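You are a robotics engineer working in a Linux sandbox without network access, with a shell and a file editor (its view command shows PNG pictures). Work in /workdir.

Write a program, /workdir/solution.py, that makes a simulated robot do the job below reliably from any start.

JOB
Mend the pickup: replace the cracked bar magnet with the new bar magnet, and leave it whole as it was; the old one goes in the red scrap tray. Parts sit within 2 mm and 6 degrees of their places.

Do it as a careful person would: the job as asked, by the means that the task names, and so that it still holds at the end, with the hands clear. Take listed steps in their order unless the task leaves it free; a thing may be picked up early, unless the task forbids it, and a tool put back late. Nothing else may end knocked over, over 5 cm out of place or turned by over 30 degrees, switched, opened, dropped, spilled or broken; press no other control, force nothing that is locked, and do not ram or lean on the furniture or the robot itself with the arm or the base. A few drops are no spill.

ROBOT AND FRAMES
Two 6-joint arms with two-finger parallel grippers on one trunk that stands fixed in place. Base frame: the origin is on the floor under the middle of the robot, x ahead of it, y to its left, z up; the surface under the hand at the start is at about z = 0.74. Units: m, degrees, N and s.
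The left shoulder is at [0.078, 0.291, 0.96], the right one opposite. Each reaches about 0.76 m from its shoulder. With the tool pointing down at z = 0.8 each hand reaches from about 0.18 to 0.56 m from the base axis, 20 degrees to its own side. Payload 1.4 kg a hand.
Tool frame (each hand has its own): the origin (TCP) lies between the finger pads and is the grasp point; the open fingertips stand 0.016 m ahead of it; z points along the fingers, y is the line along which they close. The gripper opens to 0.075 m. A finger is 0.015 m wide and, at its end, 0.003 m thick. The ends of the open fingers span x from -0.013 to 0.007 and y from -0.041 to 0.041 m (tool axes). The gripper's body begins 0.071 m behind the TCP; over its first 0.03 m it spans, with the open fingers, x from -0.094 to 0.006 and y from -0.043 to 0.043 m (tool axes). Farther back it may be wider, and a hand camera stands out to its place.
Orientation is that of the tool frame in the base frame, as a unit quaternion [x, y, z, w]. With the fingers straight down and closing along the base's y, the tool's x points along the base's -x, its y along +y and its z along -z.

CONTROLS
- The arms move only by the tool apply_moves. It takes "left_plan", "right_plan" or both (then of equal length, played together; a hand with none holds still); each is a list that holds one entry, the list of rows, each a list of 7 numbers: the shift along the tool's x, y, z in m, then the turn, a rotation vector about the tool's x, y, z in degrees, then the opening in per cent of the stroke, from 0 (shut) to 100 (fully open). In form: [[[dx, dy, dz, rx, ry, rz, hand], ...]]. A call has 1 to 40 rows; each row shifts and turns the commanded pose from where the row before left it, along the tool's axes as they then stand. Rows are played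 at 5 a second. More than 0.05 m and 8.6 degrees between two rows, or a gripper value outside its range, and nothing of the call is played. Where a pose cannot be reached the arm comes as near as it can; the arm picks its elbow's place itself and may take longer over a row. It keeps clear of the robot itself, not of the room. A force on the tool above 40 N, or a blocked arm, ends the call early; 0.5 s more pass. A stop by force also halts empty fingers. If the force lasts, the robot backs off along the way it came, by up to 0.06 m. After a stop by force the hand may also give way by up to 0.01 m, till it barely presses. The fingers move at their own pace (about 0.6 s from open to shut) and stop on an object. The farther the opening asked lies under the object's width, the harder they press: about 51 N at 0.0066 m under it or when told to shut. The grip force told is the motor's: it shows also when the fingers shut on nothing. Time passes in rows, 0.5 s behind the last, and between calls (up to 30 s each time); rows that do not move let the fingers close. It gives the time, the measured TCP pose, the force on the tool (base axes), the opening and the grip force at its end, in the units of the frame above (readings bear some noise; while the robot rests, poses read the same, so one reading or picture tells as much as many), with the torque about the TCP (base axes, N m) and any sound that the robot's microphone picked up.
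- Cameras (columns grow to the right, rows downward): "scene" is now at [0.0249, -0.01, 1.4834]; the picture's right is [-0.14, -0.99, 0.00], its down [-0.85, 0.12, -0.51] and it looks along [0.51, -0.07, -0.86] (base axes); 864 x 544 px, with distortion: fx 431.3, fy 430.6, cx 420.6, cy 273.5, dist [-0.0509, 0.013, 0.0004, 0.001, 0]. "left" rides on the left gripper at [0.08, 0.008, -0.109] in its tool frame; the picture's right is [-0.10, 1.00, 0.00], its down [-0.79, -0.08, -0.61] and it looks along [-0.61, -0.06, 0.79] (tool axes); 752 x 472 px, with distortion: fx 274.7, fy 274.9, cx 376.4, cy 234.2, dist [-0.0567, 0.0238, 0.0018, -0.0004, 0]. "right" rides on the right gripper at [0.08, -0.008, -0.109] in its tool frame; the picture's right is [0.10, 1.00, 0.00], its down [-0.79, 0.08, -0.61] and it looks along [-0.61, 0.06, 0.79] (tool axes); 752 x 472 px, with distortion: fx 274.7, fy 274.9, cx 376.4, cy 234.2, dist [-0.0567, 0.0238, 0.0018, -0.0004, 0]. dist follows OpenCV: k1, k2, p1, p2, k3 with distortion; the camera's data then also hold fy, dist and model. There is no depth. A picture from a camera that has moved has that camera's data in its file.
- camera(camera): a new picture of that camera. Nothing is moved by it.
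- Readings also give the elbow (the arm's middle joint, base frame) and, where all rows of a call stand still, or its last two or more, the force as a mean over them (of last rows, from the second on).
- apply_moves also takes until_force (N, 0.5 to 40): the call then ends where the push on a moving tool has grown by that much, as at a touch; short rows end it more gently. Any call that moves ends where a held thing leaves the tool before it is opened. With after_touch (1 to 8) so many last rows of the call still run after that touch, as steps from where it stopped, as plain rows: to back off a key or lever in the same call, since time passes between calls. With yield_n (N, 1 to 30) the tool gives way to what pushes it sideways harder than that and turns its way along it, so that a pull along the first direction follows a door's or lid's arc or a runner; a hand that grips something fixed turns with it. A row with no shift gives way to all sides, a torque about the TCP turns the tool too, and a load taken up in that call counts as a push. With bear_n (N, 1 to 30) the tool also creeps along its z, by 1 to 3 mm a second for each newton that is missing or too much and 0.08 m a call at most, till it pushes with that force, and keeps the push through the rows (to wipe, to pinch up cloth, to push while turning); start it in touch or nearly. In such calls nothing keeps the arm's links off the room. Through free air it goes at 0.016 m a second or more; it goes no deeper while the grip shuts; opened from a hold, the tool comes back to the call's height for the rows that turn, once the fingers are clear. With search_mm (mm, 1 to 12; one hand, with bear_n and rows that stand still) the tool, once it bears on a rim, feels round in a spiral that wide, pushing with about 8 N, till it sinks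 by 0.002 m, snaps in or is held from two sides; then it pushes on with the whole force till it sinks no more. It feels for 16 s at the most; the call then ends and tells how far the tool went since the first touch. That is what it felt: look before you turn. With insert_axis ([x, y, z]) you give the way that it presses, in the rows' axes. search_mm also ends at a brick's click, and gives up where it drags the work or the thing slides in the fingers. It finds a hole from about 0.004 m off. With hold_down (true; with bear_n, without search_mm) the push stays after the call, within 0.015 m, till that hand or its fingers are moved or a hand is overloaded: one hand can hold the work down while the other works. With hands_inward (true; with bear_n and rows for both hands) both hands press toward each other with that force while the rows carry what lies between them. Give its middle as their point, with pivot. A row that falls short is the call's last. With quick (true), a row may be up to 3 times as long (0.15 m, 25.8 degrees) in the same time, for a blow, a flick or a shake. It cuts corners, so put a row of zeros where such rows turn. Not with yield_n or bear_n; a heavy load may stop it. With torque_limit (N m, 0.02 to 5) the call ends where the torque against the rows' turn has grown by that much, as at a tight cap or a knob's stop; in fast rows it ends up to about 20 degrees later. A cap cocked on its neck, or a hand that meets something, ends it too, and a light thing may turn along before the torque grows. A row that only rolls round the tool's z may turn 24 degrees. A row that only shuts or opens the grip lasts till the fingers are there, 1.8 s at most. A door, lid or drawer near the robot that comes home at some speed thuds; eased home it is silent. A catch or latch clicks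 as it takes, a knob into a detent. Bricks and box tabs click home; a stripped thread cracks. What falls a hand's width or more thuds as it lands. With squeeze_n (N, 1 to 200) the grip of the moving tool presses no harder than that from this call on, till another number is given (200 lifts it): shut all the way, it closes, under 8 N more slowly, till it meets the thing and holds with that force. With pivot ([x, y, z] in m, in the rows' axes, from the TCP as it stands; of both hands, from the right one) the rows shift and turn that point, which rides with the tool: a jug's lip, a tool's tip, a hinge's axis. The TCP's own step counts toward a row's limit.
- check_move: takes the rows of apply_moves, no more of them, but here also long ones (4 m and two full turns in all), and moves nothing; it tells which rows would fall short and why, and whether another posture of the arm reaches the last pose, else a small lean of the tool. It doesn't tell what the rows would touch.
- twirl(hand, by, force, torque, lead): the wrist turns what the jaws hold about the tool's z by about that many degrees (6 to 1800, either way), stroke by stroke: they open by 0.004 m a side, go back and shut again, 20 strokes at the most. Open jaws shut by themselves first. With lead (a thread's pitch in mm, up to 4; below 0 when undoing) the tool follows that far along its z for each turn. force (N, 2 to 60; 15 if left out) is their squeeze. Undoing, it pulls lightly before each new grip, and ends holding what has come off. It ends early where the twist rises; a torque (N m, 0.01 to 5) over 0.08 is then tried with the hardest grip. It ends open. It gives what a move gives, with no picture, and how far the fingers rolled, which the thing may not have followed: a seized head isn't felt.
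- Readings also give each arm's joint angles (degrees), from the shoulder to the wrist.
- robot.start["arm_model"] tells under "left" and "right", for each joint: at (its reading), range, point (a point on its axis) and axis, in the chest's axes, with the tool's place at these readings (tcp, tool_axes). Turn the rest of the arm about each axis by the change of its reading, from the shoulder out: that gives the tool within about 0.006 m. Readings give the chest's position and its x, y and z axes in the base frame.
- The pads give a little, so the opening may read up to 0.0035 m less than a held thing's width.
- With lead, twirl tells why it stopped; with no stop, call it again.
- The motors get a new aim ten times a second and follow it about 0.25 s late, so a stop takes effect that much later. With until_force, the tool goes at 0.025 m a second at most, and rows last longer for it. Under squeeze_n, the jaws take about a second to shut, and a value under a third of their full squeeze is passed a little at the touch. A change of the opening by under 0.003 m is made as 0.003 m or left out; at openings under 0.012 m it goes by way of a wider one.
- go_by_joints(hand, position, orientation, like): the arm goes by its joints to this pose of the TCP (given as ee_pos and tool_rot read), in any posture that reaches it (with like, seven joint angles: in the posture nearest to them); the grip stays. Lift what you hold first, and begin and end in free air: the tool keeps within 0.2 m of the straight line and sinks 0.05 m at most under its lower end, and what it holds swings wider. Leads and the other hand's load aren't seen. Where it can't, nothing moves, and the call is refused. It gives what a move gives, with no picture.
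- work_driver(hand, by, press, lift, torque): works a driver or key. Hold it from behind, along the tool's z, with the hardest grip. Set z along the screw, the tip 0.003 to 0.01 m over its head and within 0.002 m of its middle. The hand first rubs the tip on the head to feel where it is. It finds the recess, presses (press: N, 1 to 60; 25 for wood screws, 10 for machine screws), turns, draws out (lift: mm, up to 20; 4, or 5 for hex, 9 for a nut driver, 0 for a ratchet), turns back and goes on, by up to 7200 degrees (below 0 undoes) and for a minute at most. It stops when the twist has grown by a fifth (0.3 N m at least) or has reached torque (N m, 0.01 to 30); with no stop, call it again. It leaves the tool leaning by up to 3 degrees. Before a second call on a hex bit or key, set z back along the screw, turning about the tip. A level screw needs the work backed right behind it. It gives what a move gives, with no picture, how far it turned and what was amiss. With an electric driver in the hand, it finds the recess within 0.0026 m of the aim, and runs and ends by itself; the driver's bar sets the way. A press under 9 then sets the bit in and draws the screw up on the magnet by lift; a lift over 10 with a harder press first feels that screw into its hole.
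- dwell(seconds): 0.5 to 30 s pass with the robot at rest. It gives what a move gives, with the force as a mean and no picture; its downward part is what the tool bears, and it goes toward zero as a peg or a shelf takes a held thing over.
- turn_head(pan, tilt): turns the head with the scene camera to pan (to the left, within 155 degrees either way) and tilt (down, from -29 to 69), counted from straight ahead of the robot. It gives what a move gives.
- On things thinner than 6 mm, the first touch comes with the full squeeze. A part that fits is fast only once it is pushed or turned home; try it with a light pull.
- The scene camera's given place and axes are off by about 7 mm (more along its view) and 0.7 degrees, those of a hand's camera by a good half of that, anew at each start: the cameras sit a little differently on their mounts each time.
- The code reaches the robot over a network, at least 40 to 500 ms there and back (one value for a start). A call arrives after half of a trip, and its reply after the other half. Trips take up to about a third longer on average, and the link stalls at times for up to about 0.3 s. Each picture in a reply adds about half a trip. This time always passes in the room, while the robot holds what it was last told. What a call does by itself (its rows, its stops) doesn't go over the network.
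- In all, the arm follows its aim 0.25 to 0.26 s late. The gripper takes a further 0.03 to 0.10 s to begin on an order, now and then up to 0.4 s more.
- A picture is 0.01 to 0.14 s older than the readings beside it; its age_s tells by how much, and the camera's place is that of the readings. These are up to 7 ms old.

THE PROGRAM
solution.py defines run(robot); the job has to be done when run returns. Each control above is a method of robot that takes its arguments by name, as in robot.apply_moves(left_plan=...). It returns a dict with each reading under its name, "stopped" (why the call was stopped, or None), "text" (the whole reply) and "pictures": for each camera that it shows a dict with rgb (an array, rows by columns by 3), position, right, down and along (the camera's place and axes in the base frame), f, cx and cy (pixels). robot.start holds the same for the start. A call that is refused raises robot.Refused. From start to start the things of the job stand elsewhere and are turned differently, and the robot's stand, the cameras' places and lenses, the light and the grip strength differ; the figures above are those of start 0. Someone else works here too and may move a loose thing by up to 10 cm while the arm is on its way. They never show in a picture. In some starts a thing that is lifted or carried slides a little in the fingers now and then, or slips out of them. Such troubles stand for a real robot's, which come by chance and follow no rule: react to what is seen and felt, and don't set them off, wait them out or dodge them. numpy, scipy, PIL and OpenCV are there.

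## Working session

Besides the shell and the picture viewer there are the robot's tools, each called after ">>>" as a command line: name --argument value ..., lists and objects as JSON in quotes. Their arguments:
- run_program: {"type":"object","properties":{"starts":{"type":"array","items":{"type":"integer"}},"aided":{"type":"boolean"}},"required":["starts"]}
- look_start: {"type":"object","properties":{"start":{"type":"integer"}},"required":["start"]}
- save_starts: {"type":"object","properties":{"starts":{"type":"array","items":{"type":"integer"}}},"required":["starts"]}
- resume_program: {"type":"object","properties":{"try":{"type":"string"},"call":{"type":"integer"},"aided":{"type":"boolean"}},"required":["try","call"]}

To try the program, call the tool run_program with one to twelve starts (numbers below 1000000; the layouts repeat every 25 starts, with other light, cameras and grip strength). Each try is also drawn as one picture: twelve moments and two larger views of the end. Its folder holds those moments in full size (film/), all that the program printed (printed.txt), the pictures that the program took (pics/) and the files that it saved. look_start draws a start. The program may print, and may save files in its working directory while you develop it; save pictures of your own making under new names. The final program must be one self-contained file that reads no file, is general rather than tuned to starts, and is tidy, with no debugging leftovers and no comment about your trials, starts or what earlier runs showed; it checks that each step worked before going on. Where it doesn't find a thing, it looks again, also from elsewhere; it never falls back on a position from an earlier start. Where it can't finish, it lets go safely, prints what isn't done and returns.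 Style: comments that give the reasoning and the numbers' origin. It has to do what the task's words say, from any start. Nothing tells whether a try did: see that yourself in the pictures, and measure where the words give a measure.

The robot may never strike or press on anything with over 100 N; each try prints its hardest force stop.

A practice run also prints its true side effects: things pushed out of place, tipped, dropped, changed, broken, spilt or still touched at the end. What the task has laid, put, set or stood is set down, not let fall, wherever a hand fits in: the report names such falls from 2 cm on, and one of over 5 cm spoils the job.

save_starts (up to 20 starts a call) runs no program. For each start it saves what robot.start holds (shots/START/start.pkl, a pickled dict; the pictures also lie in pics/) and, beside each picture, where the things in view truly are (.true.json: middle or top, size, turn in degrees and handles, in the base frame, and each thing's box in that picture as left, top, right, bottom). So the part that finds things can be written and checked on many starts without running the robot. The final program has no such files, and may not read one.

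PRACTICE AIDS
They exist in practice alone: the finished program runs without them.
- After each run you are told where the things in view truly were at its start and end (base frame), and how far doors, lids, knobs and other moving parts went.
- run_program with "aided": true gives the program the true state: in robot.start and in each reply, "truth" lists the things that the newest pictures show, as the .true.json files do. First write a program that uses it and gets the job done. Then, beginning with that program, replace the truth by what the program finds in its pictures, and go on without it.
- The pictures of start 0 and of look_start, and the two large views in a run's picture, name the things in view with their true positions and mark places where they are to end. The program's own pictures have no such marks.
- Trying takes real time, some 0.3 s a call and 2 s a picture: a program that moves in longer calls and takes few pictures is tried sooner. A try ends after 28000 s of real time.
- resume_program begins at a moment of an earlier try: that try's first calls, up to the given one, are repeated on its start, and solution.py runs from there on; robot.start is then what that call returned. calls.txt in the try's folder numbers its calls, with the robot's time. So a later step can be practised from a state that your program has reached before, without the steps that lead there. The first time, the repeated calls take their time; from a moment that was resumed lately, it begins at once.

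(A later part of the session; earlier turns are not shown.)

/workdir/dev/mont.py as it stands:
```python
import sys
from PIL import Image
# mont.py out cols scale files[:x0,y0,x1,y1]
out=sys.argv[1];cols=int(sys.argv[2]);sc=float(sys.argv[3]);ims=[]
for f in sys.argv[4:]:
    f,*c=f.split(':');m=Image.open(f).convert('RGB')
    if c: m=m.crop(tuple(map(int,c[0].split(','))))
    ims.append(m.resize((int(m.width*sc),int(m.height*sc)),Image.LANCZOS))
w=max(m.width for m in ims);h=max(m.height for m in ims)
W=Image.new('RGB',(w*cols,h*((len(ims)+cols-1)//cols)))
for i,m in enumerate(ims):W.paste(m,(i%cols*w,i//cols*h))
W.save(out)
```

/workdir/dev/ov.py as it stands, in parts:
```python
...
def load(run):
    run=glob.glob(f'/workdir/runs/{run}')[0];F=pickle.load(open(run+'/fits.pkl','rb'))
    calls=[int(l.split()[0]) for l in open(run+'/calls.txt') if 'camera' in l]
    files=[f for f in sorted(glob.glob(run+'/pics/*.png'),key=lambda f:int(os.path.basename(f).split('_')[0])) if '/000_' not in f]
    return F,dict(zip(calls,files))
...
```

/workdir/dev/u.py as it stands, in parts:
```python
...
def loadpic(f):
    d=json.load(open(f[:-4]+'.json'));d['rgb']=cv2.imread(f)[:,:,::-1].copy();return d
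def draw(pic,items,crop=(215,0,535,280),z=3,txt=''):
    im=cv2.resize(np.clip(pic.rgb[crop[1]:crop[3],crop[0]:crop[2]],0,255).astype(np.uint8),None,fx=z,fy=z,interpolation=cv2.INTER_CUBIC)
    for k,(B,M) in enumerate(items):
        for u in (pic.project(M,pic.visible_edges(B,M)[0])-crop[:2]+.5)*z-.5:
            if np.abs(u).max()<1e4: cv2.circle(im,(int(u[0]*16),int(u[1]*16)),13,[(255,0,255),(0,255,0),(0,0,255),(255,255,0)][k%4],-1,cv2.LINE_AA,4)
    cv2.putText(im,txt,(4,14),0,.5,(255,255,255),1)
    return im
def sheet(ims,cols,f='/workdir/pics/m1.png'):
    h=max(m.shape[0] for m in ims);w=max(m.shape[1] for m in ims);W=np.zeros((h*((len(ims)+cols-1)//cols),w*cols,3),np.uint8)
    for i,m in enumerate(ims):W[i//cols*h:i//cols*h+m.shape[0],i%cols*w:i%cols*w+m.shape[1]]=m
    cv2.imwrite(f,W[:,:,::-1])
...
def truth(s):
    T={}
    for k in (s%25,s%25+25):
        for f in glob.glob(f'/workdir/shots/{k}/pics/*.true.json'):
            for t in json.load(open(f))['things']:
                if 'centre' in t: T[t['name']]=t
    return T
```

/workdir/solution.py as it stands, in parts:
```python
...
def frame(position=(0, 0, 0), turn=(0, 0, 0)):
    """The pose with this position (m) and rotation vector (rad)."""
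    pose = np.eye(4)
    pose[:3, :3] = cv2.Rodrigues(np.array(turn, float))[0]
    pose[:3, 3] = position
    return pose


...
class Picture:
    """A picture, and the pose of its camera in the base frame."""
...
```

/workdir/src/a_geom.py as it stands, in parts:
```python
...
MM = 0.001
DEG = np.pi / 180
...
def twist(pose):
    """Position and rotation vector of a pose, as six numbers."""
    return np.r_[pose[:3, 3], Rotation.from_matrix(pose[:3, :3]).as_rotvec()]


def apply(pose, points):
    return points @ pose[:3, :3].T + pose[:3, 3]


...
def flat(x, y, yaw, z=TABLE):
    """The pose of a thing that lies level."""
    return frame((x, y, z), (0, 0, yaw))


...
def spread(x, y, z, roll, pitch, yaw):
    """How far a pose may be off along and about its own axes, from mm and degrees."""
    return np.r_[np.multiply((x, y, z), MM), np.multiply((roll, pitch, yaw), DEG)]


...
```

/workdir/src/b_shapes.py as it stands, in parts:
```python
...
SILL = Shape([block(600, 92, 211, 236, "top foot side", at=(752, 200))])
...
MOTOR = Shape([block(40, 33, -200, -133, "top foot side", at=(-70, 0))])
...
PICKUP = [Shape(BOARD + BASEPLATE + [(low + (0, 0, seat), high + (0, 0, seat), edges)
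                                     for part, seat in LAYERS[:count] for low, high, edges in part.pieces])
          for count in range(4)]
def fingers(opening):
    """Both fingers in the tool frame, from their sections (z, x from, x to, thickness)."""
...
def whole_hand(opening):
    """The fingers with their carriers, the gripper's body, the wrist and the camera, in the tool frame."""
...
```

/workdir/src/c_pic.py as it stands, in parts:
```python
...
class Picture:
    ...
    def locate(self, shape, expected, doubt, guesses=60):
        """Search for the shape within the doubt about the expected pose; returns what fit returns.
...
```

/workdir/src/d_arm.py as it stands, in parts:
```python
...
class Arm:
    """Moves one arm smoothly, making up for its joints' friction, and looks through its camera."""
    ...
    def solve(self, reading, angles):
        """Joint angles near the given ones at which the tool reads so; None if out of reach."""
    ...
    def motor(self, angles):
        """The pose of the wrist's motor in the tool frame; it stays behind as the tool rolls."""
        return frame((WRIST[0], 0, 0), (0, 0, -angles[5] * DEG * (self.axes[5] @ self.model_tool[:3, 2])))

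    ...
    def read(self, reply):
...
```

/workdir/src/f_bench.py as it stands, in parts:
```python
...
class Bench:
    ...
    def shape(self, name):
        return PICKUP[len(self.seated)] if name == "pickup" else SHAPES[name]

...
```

```bash
cd /workdir && sed -n '/PICK cracked/,$p' runs/018_start1/log.txt | awk '$1>=88' | grep -v " move " | cut -c1-170 | head -70
```

```text
 88   198       see magnet  0.68  -2.5   0.8   1.8  -0.0   0.8  -0.5
 89   200     nudge  -4.9  -1.0  -5.1 |  -0.1   1.3  -0.5  left   0.0   0.8   1.5 |  -0.1   0.9  -0.2  F   0.2   0.8   0.6
 90   200       see magnet  0.72  -2.6   0.0   2.1   0.1   0.8   0.5
 91   203     nudge  -2.2   0.8   3.6 |   0.0   1.6   0.2  left   1.4   1.2   3.6 |   0.6   0.9   0.3  F  -1.4  -2.7  -0.1
 92   203       see magnet  0.72  -1.9  -0.2   1.3   0.1   0.6   0.1
 93   203       see magnet  0.78  -1.1  -0.1   0.6   0.2   0.4   0.1
 94   206     nudge  -1.2   0.9 -12.4 |   0.9   1.9   0.5  left   0.6  -0.4  -1.0 |   0.7  -0.2  -0.3  F  -1.5  -1.6   1.2
 95   208     nudge   0.6  -0.4  -5.0 |   0.7  -0.2  -0.3  left  -0.2  -1.3  -4.2 |   0.5   0.2  -0.4  F  -1.1   0.4   5.6
 96   210   grip 0.0 -> 11.4
 99   215       see magnet  0.80   0.3  -0.3   0.9   0.1  -5.4   0.2
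 99   215 LAY 570.2 -55.4 744.0   0.0   0.0  -0.2
 99   215   travel right err -14.3   2.9 -10.1  -6.2  -4.4   0.6
101   223     the right forearm leant on something, up to 7 N
102   223       see magnet  0.70  -0.6  -0.4   1.4   0.1  -4.9   0.2
102   223       see tray    0.54 -10.0  -9.5  -2.0   7.2  -2.2  -1.1
103   225     the right forearm leant on something, up to 22 N
103   225     STOP stopped in row 5 (right hand): the arm was blocked; the commanded pose is now the measured one
103   225 TROUBLE the right arm stopped: stopped in row 5 (right hand): the arm was blocked; the commanded pose is now the measured one
104   227     the right forearm leant on something, up to 5 N
104   227 LAY 450.0 -100.0 740.0   0.0   0.0  -1.8
104   227   travel right err  -5.5  -0.0  -8.4  -3.8   2.7   0.8
105   231     the right forearm leant on something, up to 5 N
106   238     the right forearm leant on something, up to 5 N
108   241       see magnet  0.82   0.3  -0.1   1.0   0.1  -5.6   0.4
109   244     nudge   2.4   1.1 -16.6 |   0.0   1.1  -0.3  left   0.8   0.2   1.2 |   0.2   0.1   0.1  F  -1.4  -0.1   1.9
110   246     nudge   0.8   0.2  -8.8 |   0.2   0.1   0.1  left   0.1   0.5  -1.3 |  -0.0  -0.2  -0.1  F  -0.5  -0.6   1.8
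111   248     nudge   0.1   0.5  -5.3 |  -0.0  -0.2  -0.1  left  -0.1   0.4  -5.1 |  -0.5   0.7  -0.1  F  -0.3  -0.1   4.9
113   251   grip 21.0 -> 21.3
115   254       see magnet  0.93  -1.4  -0.6   0.3  -0.4   1.6  -0.4
116   257   travel right err  -6.8  -0.3  -8.6  -3.5   1.1   0.7
119   265 SURVEY pickup 559 241 -89; leaflet 646 403 -96; tray 570 -55 -90; rest 489 66 -89; new magnet 537 136 -13; cracked magnet 473 -106 1; bobbin 551 399 -90; cover 
119   265 PICK cracked magnet right lean 30 ends False at 472.6 -106.2 740.0   0.0   0.0   0.6
120   274   grip 21.0 -> 21.7
120   274   travel right err  -6.8  -0.3  -8.6  -3.5   1.1   0.7
122   280       see magnet  0.92 -21.2   5.0  -2.8   0.8  -0.2  -2.1
124   284       see magnet  0.02   2.4   0.1   4.8  -0.0  -0.3   0.0
124   284 TROUBLE the right hand does not see the cracked magnet where it was
125   287   travel right err  -6.6   0.5  -5.5  -4.3   1.3   0.7
128   295 SURVEY pickup 559 241 -89; leaflet 646 403 -96; tray 570 -55 -90; rest 489 66 -89; new magnet 537 136 -13; cracked magnet 430 -167 -1; bobbin 551 399 -90; cover
128   295 PICK cracked magnet right lean 30 ends False at 430.3 -167.3 740.0   0.0   0.0  -0.6
129   304   grip 21.0 -> 21.7
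129   304   travel right err  -6.6   0.5  -5.5  -4.3   1.3   0.7
131   310       see magnet  0.93 -20.1   3.8  -0.6  -0.3  -0.2  -2.8
133   313       see magnet  0.76  -3.4   2.6   1.6  -0.4  -0.2  -0.4
134   315     nudge  -2.8   2.7  -2.3 |  -0.6  -0.2  -0.7  left  -0.1   0.0  -0.1 |  -1.1   0.2   0.0  F   0.3   0.4   1.2
135   315       see magnet  0.81  -1.6   0.5   1.3   0.2   0.3   0.4
136   315       see magnet  0.84  -0.5  -0.0   0.4   0.2   0.2   0.1
137   319     nudge  -2.0   0.3  -7.4 |  -0.7   0.6   0.5  left   0.5   0.2   0.2 |  -0.2  -0.1   0.0  F  -0.5  -0.4   0.7
138   319       see magnet  0.80  -1.4  -0.1  -0.2   0.4   0.3  -0.1
139   321     nudge  -0.8   0.0  -8.9 |   0.2   0.2  -0.1  left   0.8   0.2  -1.1 |   0.1   0.4  -0.1  F  -0.2  -0.7   3.7
140   324     nudge   0.8   0.2  -5.1 |   0.1   0.4  -0.1  left   0.4   0.7  -4.8 |  -0.1   0.4   0.1  F  -2.7  -0.6   5.8
141   325   grip 0.0 -> 11.4
144   330       see magnet  0.82   3.1  -0.2   0.1   0.1  -0.2   0.0
144   330 LAY 570.2 -55.4 744.0   0.0   0.0  -0.1
144   330   travel right err  -6.7   0.3  -8.2  -4.3   0.8   0.7
147   338       see magnet  0.68   0.1  -0.4   1.8   0.1   0.4   0.2
147   338       see tray    0.35  -6.2 -13.4  -5.5  -1.9  -1.2  -1.7
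147   338 TROUBLE the right hand does not see the tray where it was
148   340 LAY 450.0 -280.0 740.0   0.0   0.0  -3.4
148   340   travel right err  -6.7   0.3  -8.2  -4.3   0.8   0.7
151   349       see magnet  0.79   2.5  -0.2   0.5   0.1  -0.1   0.2
152   351     nudge   1.4   0.9 -10.8 |  -0.1   0.3   0.2  left   0.5   0.0   0.5 |   0.0   0.1   0.0  F  -1.5  -0.6  -0.2
153   353     nudge   0.5   0.0  -9.5 |   0.0   0.1   0.0  left  -1.6   0.1  -1.9 |  -0.3   0.4  -0.1  F   0.4   0.0   2.2
154   356     nudge  -1.6   0.1  -5.9 |  -0.3   0.4  -0.1  left  -3.8  -0.2  -5.3 |  -0.3   1.1  -0.1  F  -1.0  -0.1   7.0
156   359   grip 21.0 -> 20.5
158   361       see magnet  0.90   1.0  -0.6  -0.3  -0.8  -1.0  -0.1
159   365   travel right err  -6.0  -0.4  -7.8  -3.5   1.8   0.8
162   372 SURVEY pickup 559 241 -89; leaflet 646 403 -96; tray 570 -55 -90; rest 489 66 -89; new magnet 537 136 -13; cracked magnet 477 -280 0; bobbin 551 398 -90; cover 
162   372 END cpu 47
```

```bash
cd /workdir && ls runs/018_start1/film runs/018_start1/pics | grep -v json | tr '\n' ' '; sed -n '97,108p' runs/018_start1/calls.txt; grep -n "SURVEY" runs/018_start1/log.txt | head -2
```

```text
runs/018_start1/film: 00_0s.png 01_20s.png 02_39s.png 03_65s.png 04_90s.png 05_112s.png 06_144s.png 07_185s.png 08_238s.png 09_280s.png 10_330s.png 11_372s.png  runs/018_start1/pics: 000_left.png 000_right.png 000_scene.png 006_scene.png 011_left.png 013_left.png 016_left.png 018_left.png 021_left.png 026_left.png 031_left.png 040_left.png 044_left.png 047_left.png 049_left.png 052_left.png 054_left.png 057_left.png 062_left.png 067_left.png 074_left.png 079_left.png 082_left.png 083_left.png 085_left.png 087_left.png 093_left.png 097_left.png 104_left.png 110_right.png 113_right.png 115_right.png 117_right.png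 118_right.png 125_right.png 129_right.png 136_right.png 144_right.png 149_scene.png 153_right.png 155_right.png 159_scene.png 162_right.png 165_right.png 167_right.png 168_right.png 170_right.png 177_right.png 180_right.png 185_right.png 192_right.png 197_scene.png 97 212.2 s apply_moves
98 214.6 s apply_moves
99 214.9 s camera
100 217.3 s apply_moves
101 223.0 s apply_moves
102 223.2 s camera
103 225.4 s apply_moves
104 227.0 s apply_moves
105 231.0 s apply_moves
106 237.8 s apply_moves
107 240.8 s apply_moves
108 241.2 s camera
3:  4    13 SURVEY pickup 559 241 -89; leaflet 646 403 -96; tray 570 -55 -90; rest 489 66 -89; new magnet 537 136 -13; cracked magnet 559 241 -89; bobbin 559 241 -89; cover 559 241 -89; sill 569 240 -89
123:119   265 SURVEY pickup 559 241 -89; leaflet 646 403 -96; tray 570 -55 -90; rest 489 66 -89; new magnet 537 136 -13; cracked magnet 473 -106 1; bobbin 551 399 -90; cover 468 379 -89; sill 569 240 -89
```

View /workdir/runs/018_start1/film.png

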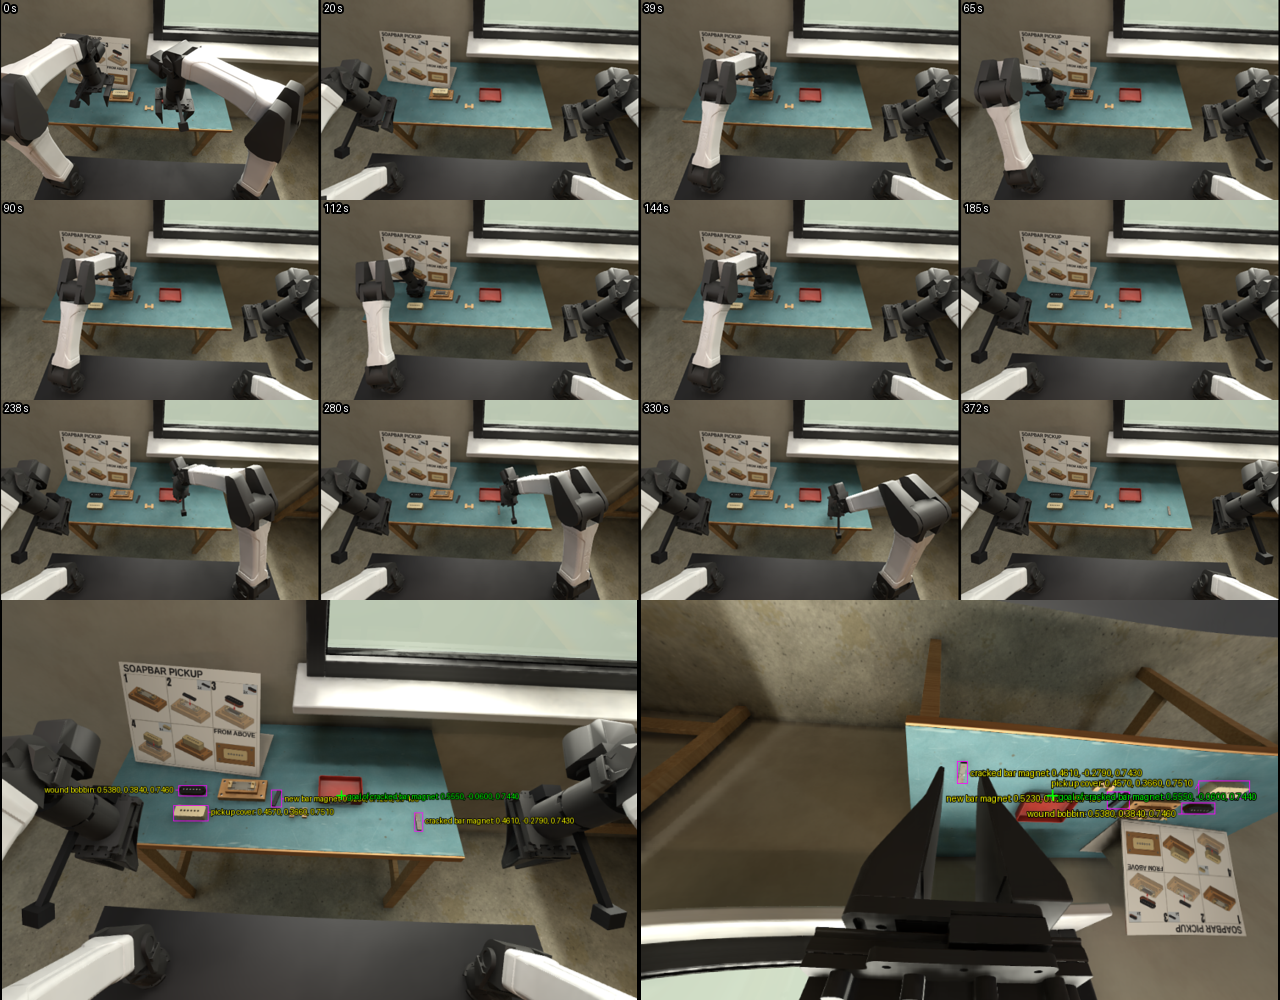

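```bash
cd /workdir && python3 dev/ov.py 018_start1 2 1.2 102:0,0,752,472 147:0,0,752,472 && cp pics/m1.png pics/m2.png && python3 dev/mont.py pics/m1.png 2 1 runs/018_start1/film/08_238s.png runs/018_start1/film/09_280s.png && python3 - <<'E'
import cv2,numpy as np
a=cv2.imread('/workdir/pics/m2.png');b=cv2.imread('/workdir/pics/m1.png');b=cv2.resize(b,(a.shape[1],int(b.shape[0]*a.shape[1]/b.shape[1])));cv2.imwrite('/workdir/pics/m1.png',np.r_[a,b])
E
cat runs/018_start1/pics/129_right.json | head -c 600; awk '$1>=74 && $1<=88' runs/018_start1/log.txt | grep -v nudge | cut -c1-150
```

```text
{"position": [0.4637, -0.0728, 0.8943], "right": [-0.0799, 0.9951, 0.0581], "down": [0.5317, -0.0067, 0.8468], "along": [0.8431, 0.0985, -0.5286], "f": 274.7, "cx": 376.4, "cy": 234.2, "fy": 274.9, "dist": [-0.0567, 0.0238, 0.0018, -0.0004, 0], "model": "radial", "age_s": 0.13} 75   161       see magnet  0.86  -3.6   0.2  -0.2   0.0   0.1   0.1
 79   170   grip 21.0 -> 20.5
 80   173     move    0.0   0.0  26.0 |  -0.0   0.0  -0.0  left   0.9  -1.3   5.4 |   0.0   0.2   0.0  F  -0.4   0.3  -1.0
 81   173       see magnet  0.93  -0.3  -0.3   6.1  -0.3   2.0  -0.5
 81   173   travel left err  13.0  10.1  -6.6   1.6  -0.8  -0.7
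 83   185 PICK cracked magnet right lean 30 ends False at 440.4  -0.5 740.0   0.0   0.0  -0.4
 84   187   grip 21.0 -> 21.3
 84   187   travel right err -10.4  -3.3  -9.9  -0.6   0.3   0.7
 86   194       see magnet  0.69 -19.2  10.8  -4.3   5.0   2.4  -1.7
 87   198     move  -13.3   7.7 -31.7 |   5.6   1.5  -1.7  left  -2.9  -2.0  -2.9 |  -0.1   0.6   0.0  F  -0.3   0.0   2.1
 88   198       see magnet  0.68  -2.5   0.8   1.8  -0.0   0.8  -0.5
```

View /workdir/pics/m1.png

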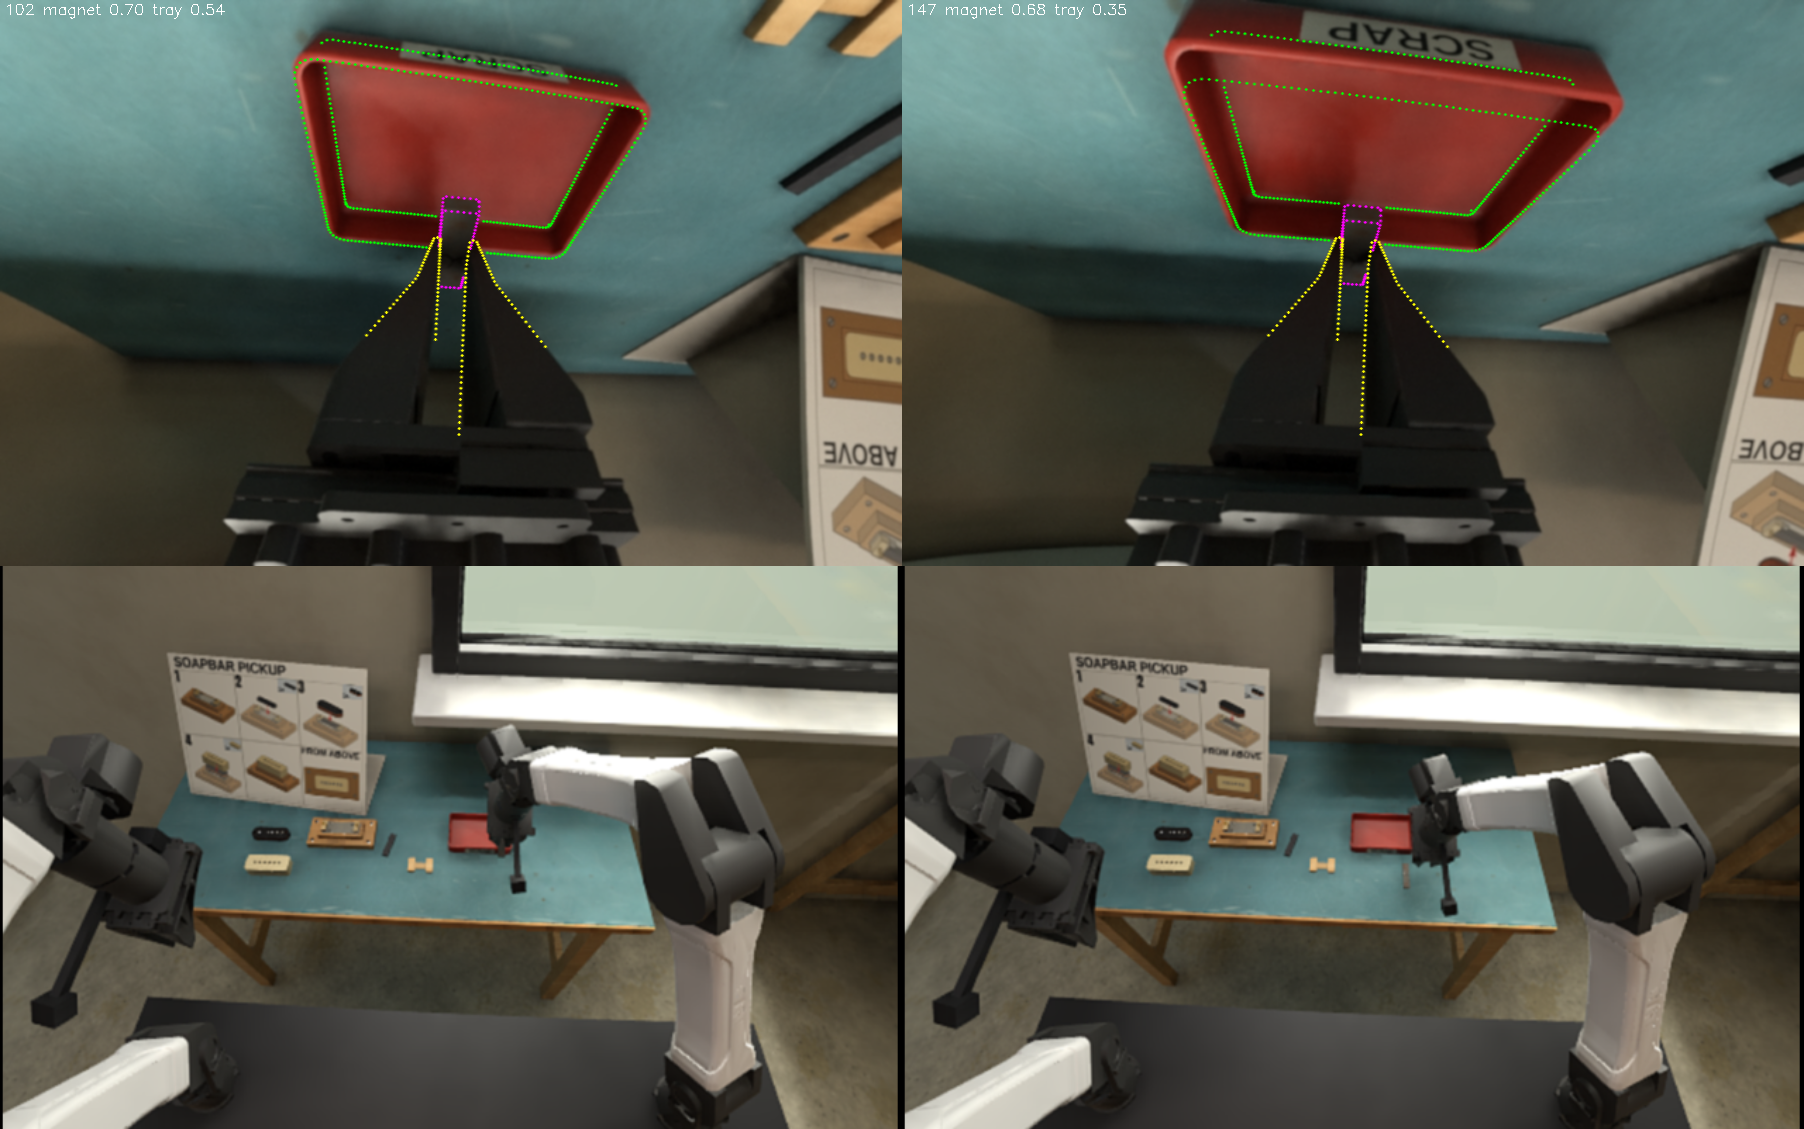

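```bash
cd /workdir && cat src/*.py > solution.py && cat >> solution.py <<'E'

def run(robot):
    s=robot.start
    print([k for k in s]);print(s['text'][:900])
    robot.camera(camera='scene')
    # left camera at (0.5,0.3,1.05) looking toward -y
    C=np.eye(4);al=np.array([0.25,-1,-.15]);al/=norm(al);rt=np.cross([0,0,1],al);rt/=norm(rt);C[:3,:3]=np.c_[rt,np.cross(al,rt),al];C[:3,3]=(.40,.30,1.12)
    p=robot.camera(camera='left');T=frame(p['left_ee_pos'],Rotation.from_quat(p['left_tool_rot']).as_rotvec())
    M=inv(T)@Picture(p['pictures']['left']).pose
    G=C@inv(M)
    try:
        r=robot.go_by_joints(hand='left',position=G[:3,3].tolist(),orientation=Rotation.from_matrix(G[:3,:3]).as_quat().tolist())
        robot.camera(camera='left')
    except Exception as e: print(e)
E
```

```text
(no output)
```

>>> resume_program --try "018_start1" --call 103

```text
start 1: the program crashed; ended at 226 s after 2 calls; force stops 0; side effects: soap cracked is still touched; picture: runs/019_start1/film.png
truly, at the start (base frame, m): new bar magnet middle [0.523, 0.129, 0.743], turned 166.0 degrees; wound bobbin middle [0.545, 0.23, 0.782], turned -90.0 degrees; pickup cover middle [0.545, 0.23, 0.779], turned -90.0 degrees; red scrap tray top [0.555, -0.06, 0.744], turned -90.0 degrees; magnet rest middle [0.475, 0.06, 0.744], turned -90.0 degrees; red scrap tray middle [0.555, -0.06, 0.752], turned -90.0 degrees; pickup leaflet middle [0.718, 0.386, 0.873], turned -97.0 degrees
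truly, at the end (base frame, m): new bar magnet middle [0.523, 0.129, 0.743], turned 166.0 degrees; wound bobbin middle [0.538, 0.384, 0.746], turned -90.0 degrees; pickup cover middle [0.457, 0.366, 0.751], turned -90.0 degrees; cracked bar magnet middle [0.578, -0.068, 0.794], turned 2.0 degrees; red scrap tray top [0.555, -0.06, 0.744], turned -90.0 degrees; red scrap tray middle [0.555, -0.06, 0.752], turned -90.0 degrees; magnet rest middle [0.475, 0.06, 0.744], turned -90.0 degrees
['stopped', 'text', 't', 'left_ee_pos', 'left_tool_rot', 'left_wrist_force', 'left_moment', 'left_opening', 'left_finger_force', 'left_joint angles', 'left_elbow', 'right_ee_pos', 'right_tool_rot', 'right_wrist_force', 'right_moment', 'right_opening', 'right_finger_force', 'right_joint angles', 'right_elbow', "right joints allow a turn about the tool's z of", 'the right forearm leant on something, up to 22 N', 'chest position', 'chest axes', 'head pan, tilt', 'stops so far', 'stopped in row 5 (right hand)', 'pictures', 'arm_model']
t: 225.4
left_ee_pos: [0.1968, 0.3203, 1.0116]
left_tool_rot: [-0.009, 0.996, -0.01, 0.092]
left_wrist_force: [-0.4, -0.4, -1.1]
left_moment: [0.01, -0.02, 0.01]
left_opening: 0.0205
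left_finger_force: 0.1
left_joint angles: [-9.1, -28.4, 0.0, 117.5, 80.7, 87.4, -7.9]
left_elbow: [-0.0441, 0.283, 1.1921]
right_ee_pos: [0.5851, -0.0547, 0.8223]
right_tool_rot: [0.017, 0.98, 0.052, 0.191]
right_wrist_force: [-4.8, -2.4, 0.3]
right_moment: [0.01, -0.05, -0.05]
right_opening: 0.0114
right_finger_force: 23.6
right_joint angles: [24.3, 73.3, 0.0, 24.9, 59.3, 93.9, 25.5]
right_elbow: [0.3088, -0.188, 1.0361]
right joints allow a turn about the tool's z of: [90.0, -10.0]
the right forearm leant on something, up to 22 N
chest position: [-0.0001, -0.0, 0.96]
chest axes: [[1.0, 0.0, 0.0001], [0.0, 1.0, 0.0], [-0.0001, 0.0, 1.0]]
head pan, tilt: [3.0, 56.0]
stops so far: 1
stopped in row 5 (right ha
Traceback (most recent call last):
  File "solution.py", line 1052, in run
    p=robot.camera(camera='left');T=frame(p['left_ee_pos'],Rotation.from_quat(p['left_tool_rot']).as_rotvec())
                                          ~^^^^^^^^^^^^^^^
KeyError: 'left_ee_pos'
```

```bash
cd /workdir && sed -i "s/T=frame(p\['left_ee_pos'\],Rotation.from_quat(p\['left_tool_rot'\]).as_rotvec())/T=frame(s['left_ee_pos'],Rotation.from_quat(s['left_tool_rot']).as_rotvec())/; s/    print(\[k for k in s\]);print(s\['text'\]\[:900\])//" solution.py
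```

```text
(no output)
```

>>> resume_program --try "018_start1" --call 103

```text
start 1: the program ran to its end; ended at 229 s after 4 calls; force stops 0; side effects: soap cracked is still touched; picture: runs/020_start1/film.png
truly, at the start (base frame, m): new bar magnet middle [0.523, 0.129, 0.743], turned 166.0 degrees; wound bobbin middle [0.545, 0.23, 0.782], turned -90.0 degrees; pickup cover middle [0.545, 0.23, 0.779], turned -90.0 degrees; red scrap tray top [0.555, -0.06, 0.744], turned -90.0 degrees; magnet rest middle [0.475, 0.06, 0.744], turned -90.0 degrees; red scrap tray middle [0.555, -0.06, 0.752], turned -90.0 degrees; pickup leaflet middle [0.718, 0.386, 0.873], turned -97.0 degrees
truly, at the end (base frame, m): new bar magnet middle [0.523, 0.129, 0.743], turned 166.0 degrees; wound bobbin middle [0.538, 0.384, 0.746], turned -90.0 degrees; pickup cover middle [0.457, 0.366, 0.751], turned -90.0 degrees; cracked bar magnet middle [0.578, -0.067, 0.794], turned 2.0 degrees; red scrap tray top [0.555, -0.06, 0.744], turned -90.0 degrees; red scrap tray middle [0.555, -0.06, 0.752], turned -90.0 degrees; magnet rest middle [0.475, 0.06, 0.744], turned -90.0 degrees; pickup leaflet middle [0.718, 0.386, 0.873], turned -97.0 degrees
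```

```bash
cd /workdir && ls runs/020_start1/pics/*.png
```

```text
runs/020_start1/pics/133_scene.png
runs/020_start1/pics/134_left.png
runs/020_start1/pics/136_left.png
```

```bash
cd /workdir && python3 dev/mont.py pics/m1.png 2 2.2 runs/020_start1/pics/133_scene.png:380,100,780,380 runs/020_start1/pics/136_left.png:176,96,576,376
```

```text
(no output)
```

View /workdir/pics/m1.png

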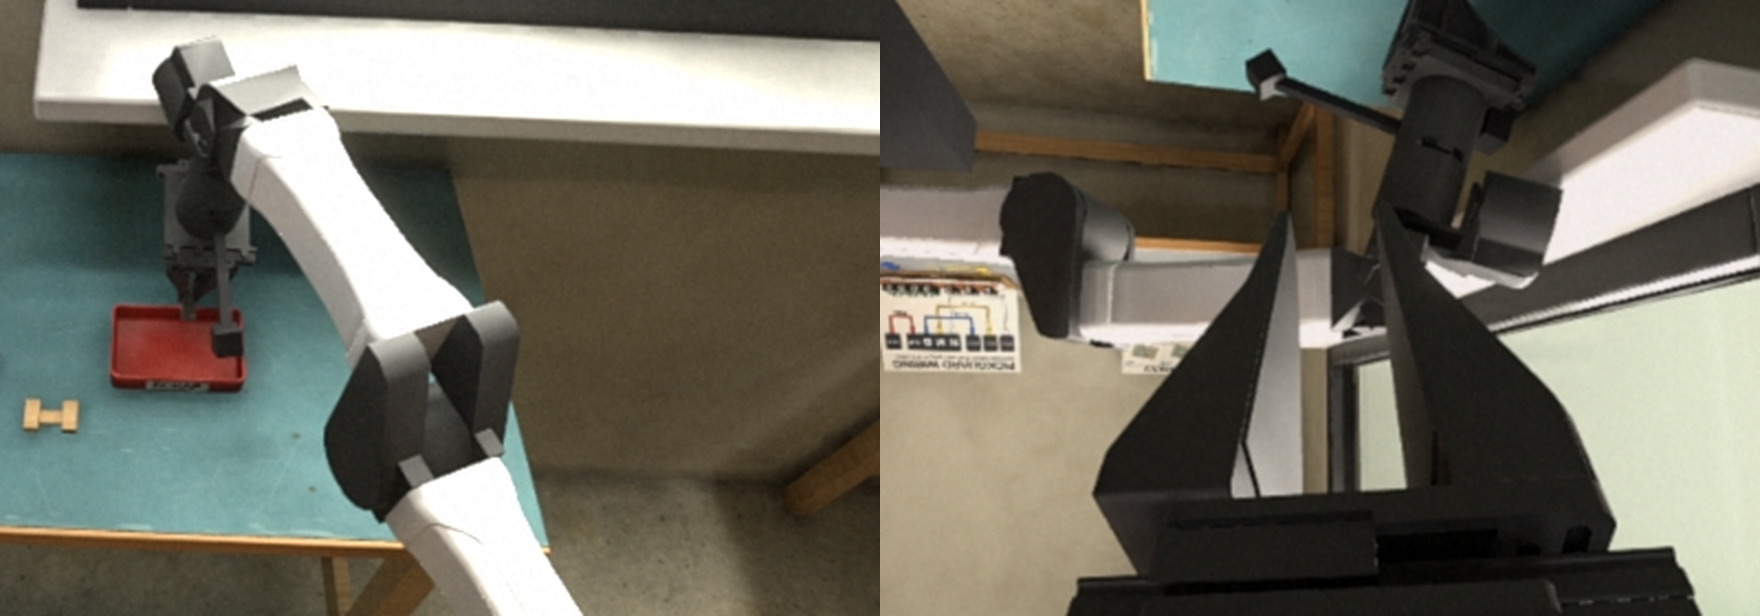

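```bash
cd /workdir && cat > dev/q1.py <<'E'
exec(open('/workdir/dev/u.py').read())
class Rb: pass
r=Rb();r.start=pickle.load(open('shots/1/start.pkl','rb'))
a=Arm(r,'right');print(a.pivots,a.axes,a.limits.T,a.model_angles)
R=frame([0.5851, -0.0547, 0.8223],Rotation.from_quat([0.017, 0.98, 0.052, 0.191]).as_rotvec());ang=np.array([24.3, 73.3, 24.9, 59.3, 93.9, 25.5])
ims=[]
for f,cr in (('133_scene',(380,100,780,380)),('136_left',(176,96,576,376))):
    p=Picture(loadpic('runs/020_start1/pics/'+f+'.png'))
    ims.append(draw(p,[(MOTOR,R@a.motor(ang)),(SILL,flat(.569,.240,-89*DEG) if 'scene' in f else flat(.545,.23,-90*DEG)),(whole_hand(.012),R)],cr,2.2))
print(apply(R@a.motor(ang),MOTOR.corners)*1000)
sheet(ims,2)
E
python3 dev/q1.py
```

```text
[[  0.06  -0.30   0.92]
 [  0.07  -0.29   0.96]
 [  0.14  -0.22   1.21]
 [  0.31  -0.04   1.24]
 [  0.34  -0.01   1.17]
 [  0.31  -0.04   1.13]] [[  0.00   0.00   1.00]
 [ -0.72   0.70   0.00]
 [ -0.72   0.70   0.00]
 [ -0.72   0.70   0.00]
 [ -0.70  -0.72  -0.02]
 [  0.00   0.02  -1.00]] [[-148.00 -88.00   2.00 -88.00   2.00 -118.00]
 [173.00 118.00 175.00  88.00 178.00 118.00]] [ 45.68  20.25  76.42  82.47  89.23  45.50]
[[563.13 -34.37 1032.45]
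 [630.49  -3.97 1063.09]
 [656.01 -64.70 1067.22]
 [588.65 -95.09 1036.58]
 [588.33 -27.97 970.70]
 [655.69   2.42 1001.34]
 [681.21 -58.30 1005.47]
 [613.85 -88.70 974.83]]
```

View /workdir/pics/m1.png

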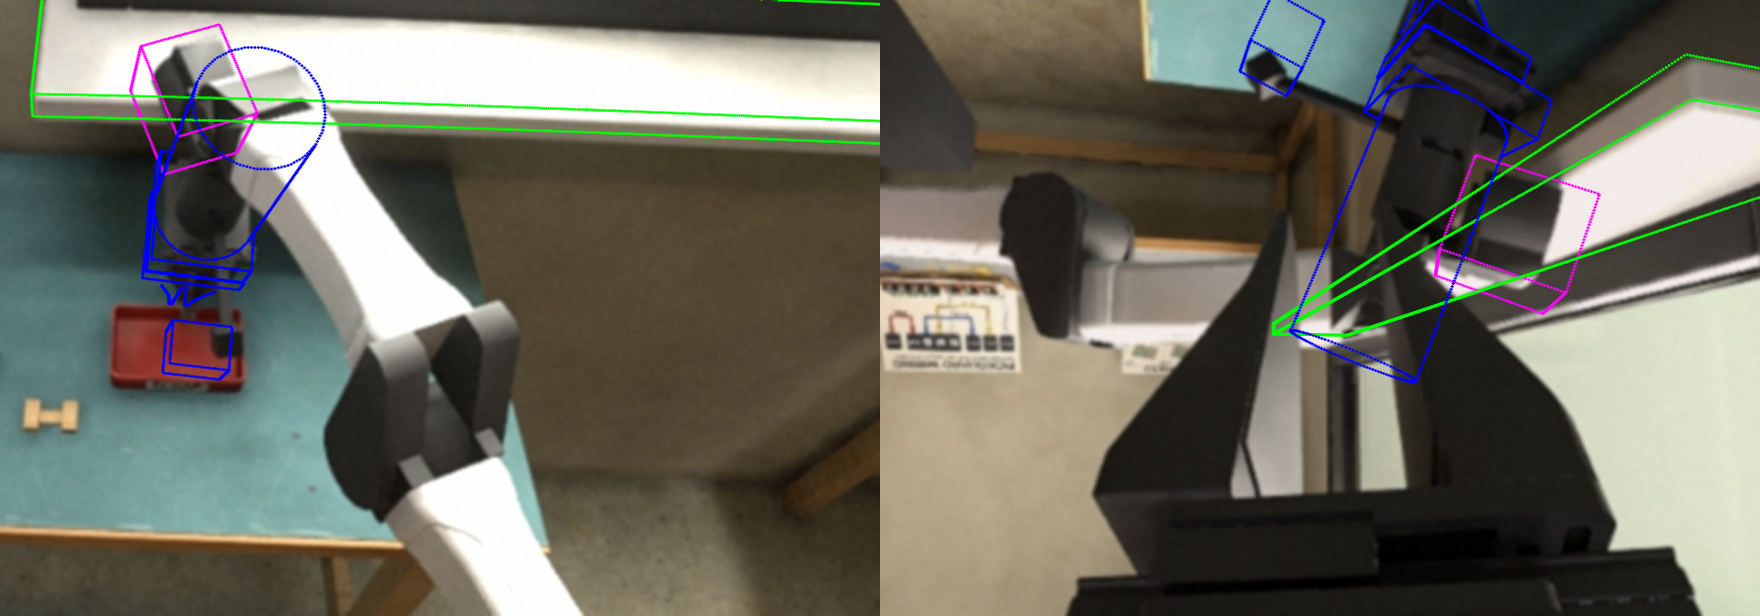

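```bash
cd /workdir && cat > dev/q2.py <<'E'
import sys;sys.argv=sys.argv[:1]+sys.argv[1:]
__name__='x';exec(open('/workdir/dev/ov.py').read())
class Rb: pass
for run in sys.argv[1:]:
    s=int(run.split('start')[1]);F,files=load(run);T=truth(s)
    r=Rb();r.start=pickle.load(open(f'shots/{s}/start.pkl','rb'))
    P=flat(*T['pickup cover']['centre'][:2],T['pickup cover']['yaw']*DEG)
    TR=json.load(open(glob.glob(f'shots/{s}/pics/*scene.true.json')[0]))
    for hand in('left','right'):
        a=Arm(r,hand);nom=inv(a.reading)@Picture(r.start['pictures'][hand]).pose
        def show(tag,reading,true):
            q=a.solve(reading,np.array([0.0,20,90,60,90,0]));qt=a.solve(true,q) if q is not None else None
            if qt is None:return
            print(run[-2:],hand[0],'%-12s'%tag,' '.join('%4.0f'%v for v in q),'|',' '.join('%5.1f'%v for v in qt-q),'|',' '.join('%5.1f'%v for v in np.r_[1000*(true-reading)[:3,3],twist(true@inv(reading))[3:]/DEG]))
        p=Picture(r.start['pictures'][hand],a.reading@a.mount);p.in_front=[(fingers(a.opening),a.reading,2*MM)]
        pose,m=p.locate(PICKUP[3],P,spread(20,20,20,3.5,3.5,3.5),120);show('start %.2f'%m,a.reading,P@inv(pose)@a.reading)
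        last=-99
        for f in F:
            if not f[0] or hand not in f[0] or f[4]<.5: continue
            c=int(f[0].split('_')[0])
            if f[1][0]=='P':W=P
            elif f[1]=='tray':W=flat(*T['red scrap tray']['centre'][:2],T['red scrap tray']['yaw']*DEG)
            else: continue
            if c-last<9:continue
            last=c
            if W[:3,0]@f[3][:3,0]<0:W=W@frame(turn=(0,0,np.pi))
            show('%d %s'%(c,f[1]),Picture(loadpic(files[c])).pose@inv(nom),W@inv(f[3])@f[5]@inv(a.mount))
E
python3 dev/q2.py 018_start0 018_start1 018_start2 016_start7 016_start8
```

```text
t0 l start 0.84     27    8   98   74   91   27 |   0.7  -1.2   0.4  -1.5  -0.8   2.9 |   1.0  -9.0   2.9  -1.8  -1.6   2.2
t0 l 7 P3           28   57   51   72   82  -64 |  -0.3  -4.8   8.7  -7.4  -0.8   1.6 |  -0.7  -0.0  -0.1  -2.3  -2.5   1.9
t0 l 31 P2          27   58   48   72   77  -64 |  -0.8  -2.9   5.4  -4.9  -1.6   1.2 |   2.1   0.5   0.0  -2.4  -1.2   1.9
t0 l 41 P2          27   59   60   57   78  -64 |  -0.3  -2.7   5.0  -4.6  -1.2   1.2 |  -0.9  -1.0   0.9  -2.1  -1.3   1.3
t0 l 136 P0         27   55   59   62   79  -64 |  -0.0  -4.3   7.7  -7.0  -0.7   1.5 |  -1.7  -2.0   1.0  -2.2  -2.5   1.4
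t0 l 146 P0         30   67   42   72   87  -61 |  -0.4  -5.6  10.9  -8.7  -0.8   1.5 |  -0.9   0.8  -1.5  -2.4  -2.5   1.9
t0 l 156 P0         32   72   34   78   91  -60 |  -0.4  -7.0  13.8 -10.3  -0.8   1.6 |  -0.7   1.1  -2.3  -2.5  -2.6   2.0
t0 l 198 P0         30   63   44   74   84  -62 |  -0.0  -5.4  10.2  -8.3  -1.1   1.5 |  -2.2  -2.8  -0.9  -2.6  -2.3   1.5
t0 l 208 P0         29   62   52   65   82  -63 |  -0.4  -4.4   8.6  -7.4  -0.7   1.5 |  -0.6   1.0  -0.7  -2.1  -2.4   1.8
t0 l 218 P0         29   64   48   67   83  -62 |  -0.4  -4.9   9.4  -7.9  -0.8   1.5 |  -0.9   0.8  -0.8  -2.3  -2.4   1.8
t0 r start 0.92     30   14   90   75   90   30 |  -0.6   1.9  -2.7   2.5   1.2   1.3 |   4.8  -4.3   1.9  -1.9   0.9  -1.9
t0 r 61 P1          37   67   37   57   66  -50 |   0.2   4.2  -8.2   6.0   2.1   2.2 |  -0.4  -4.6  -3.3  -2.9   1.5  -2.4
t0 r 70 P1          37   68   43   48   64  -51 |   0.4   2.9  -5.6   4.7   2.2   2.1 |  -1.5  -3.1  -3.6  -2.9   1.4  -2.2
t0 r 109 tray       12   32  107   10   94   10 |   0.2   0.9  -1.8   2.4   0.8   2.3 |  -0.2   0.9  -1.3   0.1   1.4  -2.2
t1 l start 0.87      8   13   91   75   90    8 |   0.3   2.2  -3.3   3.0   0.9  -0.8 |   2.0   1.1   3.9   1.1   1.7  -1.1
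t1 l 7 P3            8   52   59   66   79  -80 |   0.2   2.4  -4.2   3.5   1.2  -0.8 |   1.2   1.5  -0.4   1.5   1.3  -1.0
t1 l 33 P2          10   53   55   68   80  -79 |   0.0   5.1  -9.3   6.9   0.7  -1.2 |   3.7   1.2  -0.7   1.1   2.3  -1.1
t1 l 43 P2          10   53   70   51   80  -79 |   0.2   3.3  -5.9   5.4   1.0  -1.1 |   1.7   1.3  -1.7   1.5   2.3  -1.2
t1 l 60 P1          10   52   59   64   81  -79 |   0.2   2.2  -3.6   3.0   1.0  -0.9 |   0.9   1.1  -1.9   1.3   1.3  -1.1
t1 r start 0.77     46   20   76   82   89   46 |   1.5  -3.1   8.4  -4.8   0.6   0.6 | -15.4  -5.4 -18.9  -0.8  -0.0   0.9
t1 r 102 tray       24   73   25   61   94   25 |   0.9   0.8  -0.1   3.4   1.3  -3.1 | -16.3  -4.9  -9.7  -3.8   3.0   3.4
t2 l start 0.87     26    8   88   83   89   26 |  -2.2   3.9  -4.9   4.8   0.4   2.6 |   6.9   7.7   4.3   2.1   3.3   4.7
t2 l 7 P3           21   57   50   66   80  -73 |  -0.7   5.9 -10.9   8.5   1.2   4.3 |  -1.1   9.6  -1.5   2.3   3.7   5.0
t2 l 17 P3          21   61   55   57   79  -73 |  -0.6   5.0  -9.3   7.9   1.2   4.1 |  -2.0   9.0  -2.1   2.3   3.8   4.7
t2 l 38 P2          22   60   43   70   81  -73 |  -0.6   3.0  -5.3   4.7   1.1   4.2 |  -3.7  10.0  -2.2   1.7   2.5   4.9
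t2 l 48 P2          21   65   47   63   80  -73 |  -0.4   4.1  -7.6   6.2   1.4   4.2 |  -3.0   8.1  -1.9   2.2   2.8   4.6
t2 l 64 P1          22   60   47   66   81  -72 |  -0.7   6.1 -11.5   8.8   0.8   4.2 |  -1.6   9.3  -1.9   1.8   3.6   4.9
t2 l 134 P0         22   68   31   76   81  -73 |  -0.7   5.7 -10.7   7.9   1.0   4.2 |  -5.8  11.2  -2.3   2.0   2.9   4.9
t2 l 144 P0         21   61   54   59   79  -74 |  -0.4   5.3  -9.7   8.1   1.3   4.2 |  -2.6   7.7  -3.1   2.4   3.9   4.6
t2 l 154 P0         22   62   50   61   83  -72 |  -0.7   5.9 -11.2   8.8   1.0   4.1 |  -1.2   9.4  -1.9   2.1   3.5   4.9
t2 l 163 P0         23   63   50   61   83  -72 |  -0.8   5.3 -10.1   8.2   1.0   4.1 |  -1.7  10.3  -1.4   2.1   3.4   5.0
t2 l 173 P0         21   62   53   59   80  -73 |  -0.3   5.5 -10.3   8.5   1.2   4.2 |  -2.4   7.0  -2.0   2.3   3.7   4.6
t2 l 183 P0         21   62   51   60   80  -73 |  -0.4   6.0 -11.2   8.9   1.4   4.3 |  -2.0   7.6  -2.3   2.5   3.7   4.7
t2 l 193 P0         22   62   51   60   81  -72 |  -0.7   5.6 -10.4   8.4   1.1   4.1 |  -1.7   9.8  -3.0   2.2   3.7   4.9
t2 l 239 P0         20   63   41   70   78  -73 |  -0.7   7.5 -14.3  10.1   1.0   4.1 |  -2.1   9.5  -1.7   2.1   3.6   4.8
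t2 l 248 P0         18   58   58   54   72  -75 |  -0.2   5.1  -9.2   8.0   1.6   4.3 |  -3.1   6.8  -4.0   2.6   4.6   4.5
t2 l 258 P0         19   58   58   55   75  -75 |  -0.6   5.0  -9.1   8.0   1.4   4.2 |  -2.0   9.9  -3.7   2.5   4.4   4.8
t2 l 300 P0         17   55   57   59   72  -76 |  -0.6   4.7  -8.6   7.3   1.1   4.3 |  -1.7   9.1  -2.5   2.0   4.4   4.8
t2 l 310 P0         18   58   59   54   71  -75 |  -0.6   4.4  -8.4   7.5   1.0   4.3 |  -2.0   8.3  -2.0   2.0   4.5   4.7
t2 l 320 P0         18   57   60   53   70  -76 |  -0.2   4.7  -8.6   7.7   1.6   4.3 |  -2.8   7.3  -3.8   2.6   4.6   4.5
t2 r start 0.88     46   20   83   77   91   45 |  -0.5   2.4  -4.7   5.2  -0.7  -0.7 |  -0.6  -2.6   8.5  -1.5   2.5   0.2
t2 r 104 tray       15   41   92   15   93   16 |  -0.3   1.0  -1.1   1.6  -0.7  -1.1 |  -2.2  -2.3  -5.2  -0.4   1.5   1.0
t7 l start 0.89     34   21   81   77   89   34 |  -0.6   0.6  -1.2   0.9  -1.5  -3.5 |   0.8   0.9   2.4  -1.1   1.0  -3.0
t7 l 7 P3           28   55   53   67   83  -58 |  -0.2  -0.0  -0.0   0.0  -0.7  -3.1 |   2.3  -0.2  -0.1  -0.6  -0.1  -2.9
t7 l 33 P2          28   55   53   67   82  -58 |  -0.4  -0.3   0.6  -0.5  -1.3  -3.4 |   2.7  -0.0  -0.6  -1.2  -0.2  -3.0
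t7 r start 0.91     29   11   93   73   89   29 |  -1.7   4.1  -4.9   5.0   0.6  -0.7 |   6.2  -9.2   2.2  -2.5   3.4  -1.0
t7 r 56 P1          38   64   43   51   67  -49 |  -1.1   6.0 -11.2   9.9   1.3  -0.1 |   3.5 -16.3  -7.8  -3.8   2.9  -1.5
t7 r 66 P1          38   65   45   45   65  -49 |  -0.9   5.6 -10.4   9.5   1.3  -0.2 |   2.1 -14.1  -9.0  -3.8   2.9  -1.2
t8 l start 0.86     28    9   96   76   91   27 |   1.0  -3.4   2.9  -3.6  -1.2   3.4 |  -2.5 -10.7   2.4  -3.1  -3.0   2.3
t8 l 7 P3           28   62   41   79   82  -64 |   0.2  -8.4  15.7 -11.8  -0.6   2.6 |  -6.8  -1.8  -1.3  -2.5  -3.4   2.3
t8 l 17 P3          28   64   49   67   82  -64 |   0.2  -6.7  12.9 -10.6  -0.5   2.5 |  -5.2  -2.0  -0.2  -2.5  -3.3   2.3
t8 l 35 P2          26   61   42   75   77  -66 |  -0.2  -6.2  11.5  -8.8  -1.3   2.2 |  -3.4  -1.1   0.3  -2.6  -2.1   2.3
t8 l 45 P2          26   57   61   57   78  -65 |   0.3  -4.4   8.0  -7.2  -0.8   2.3 |  -4.8  -4.3   1.7  -2.4  -2.3   1.8
t8 l 64 P1          26   59   48   71   77  -66 |   0.2  -7.5  13.8 -11.0  -0.6   2.4 |  -5.3  -1.6   1.1  -2.6  -3.4   2.2
t8 r start 0.77     42   12   83   84   91   41 |   0.8   1.4  -3.2   2.0   1.2  -1.2 |   2.6   2.3   5.9  -1.0  -0.6   2.0
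t8 r 105 tray       13   49   74   56   79  -74 |   1.2  -3.6   6.8  -6.4   1.5  -1.0 |  -2.5   4.4  -0.5  -0.7  -3.7   2.2
```

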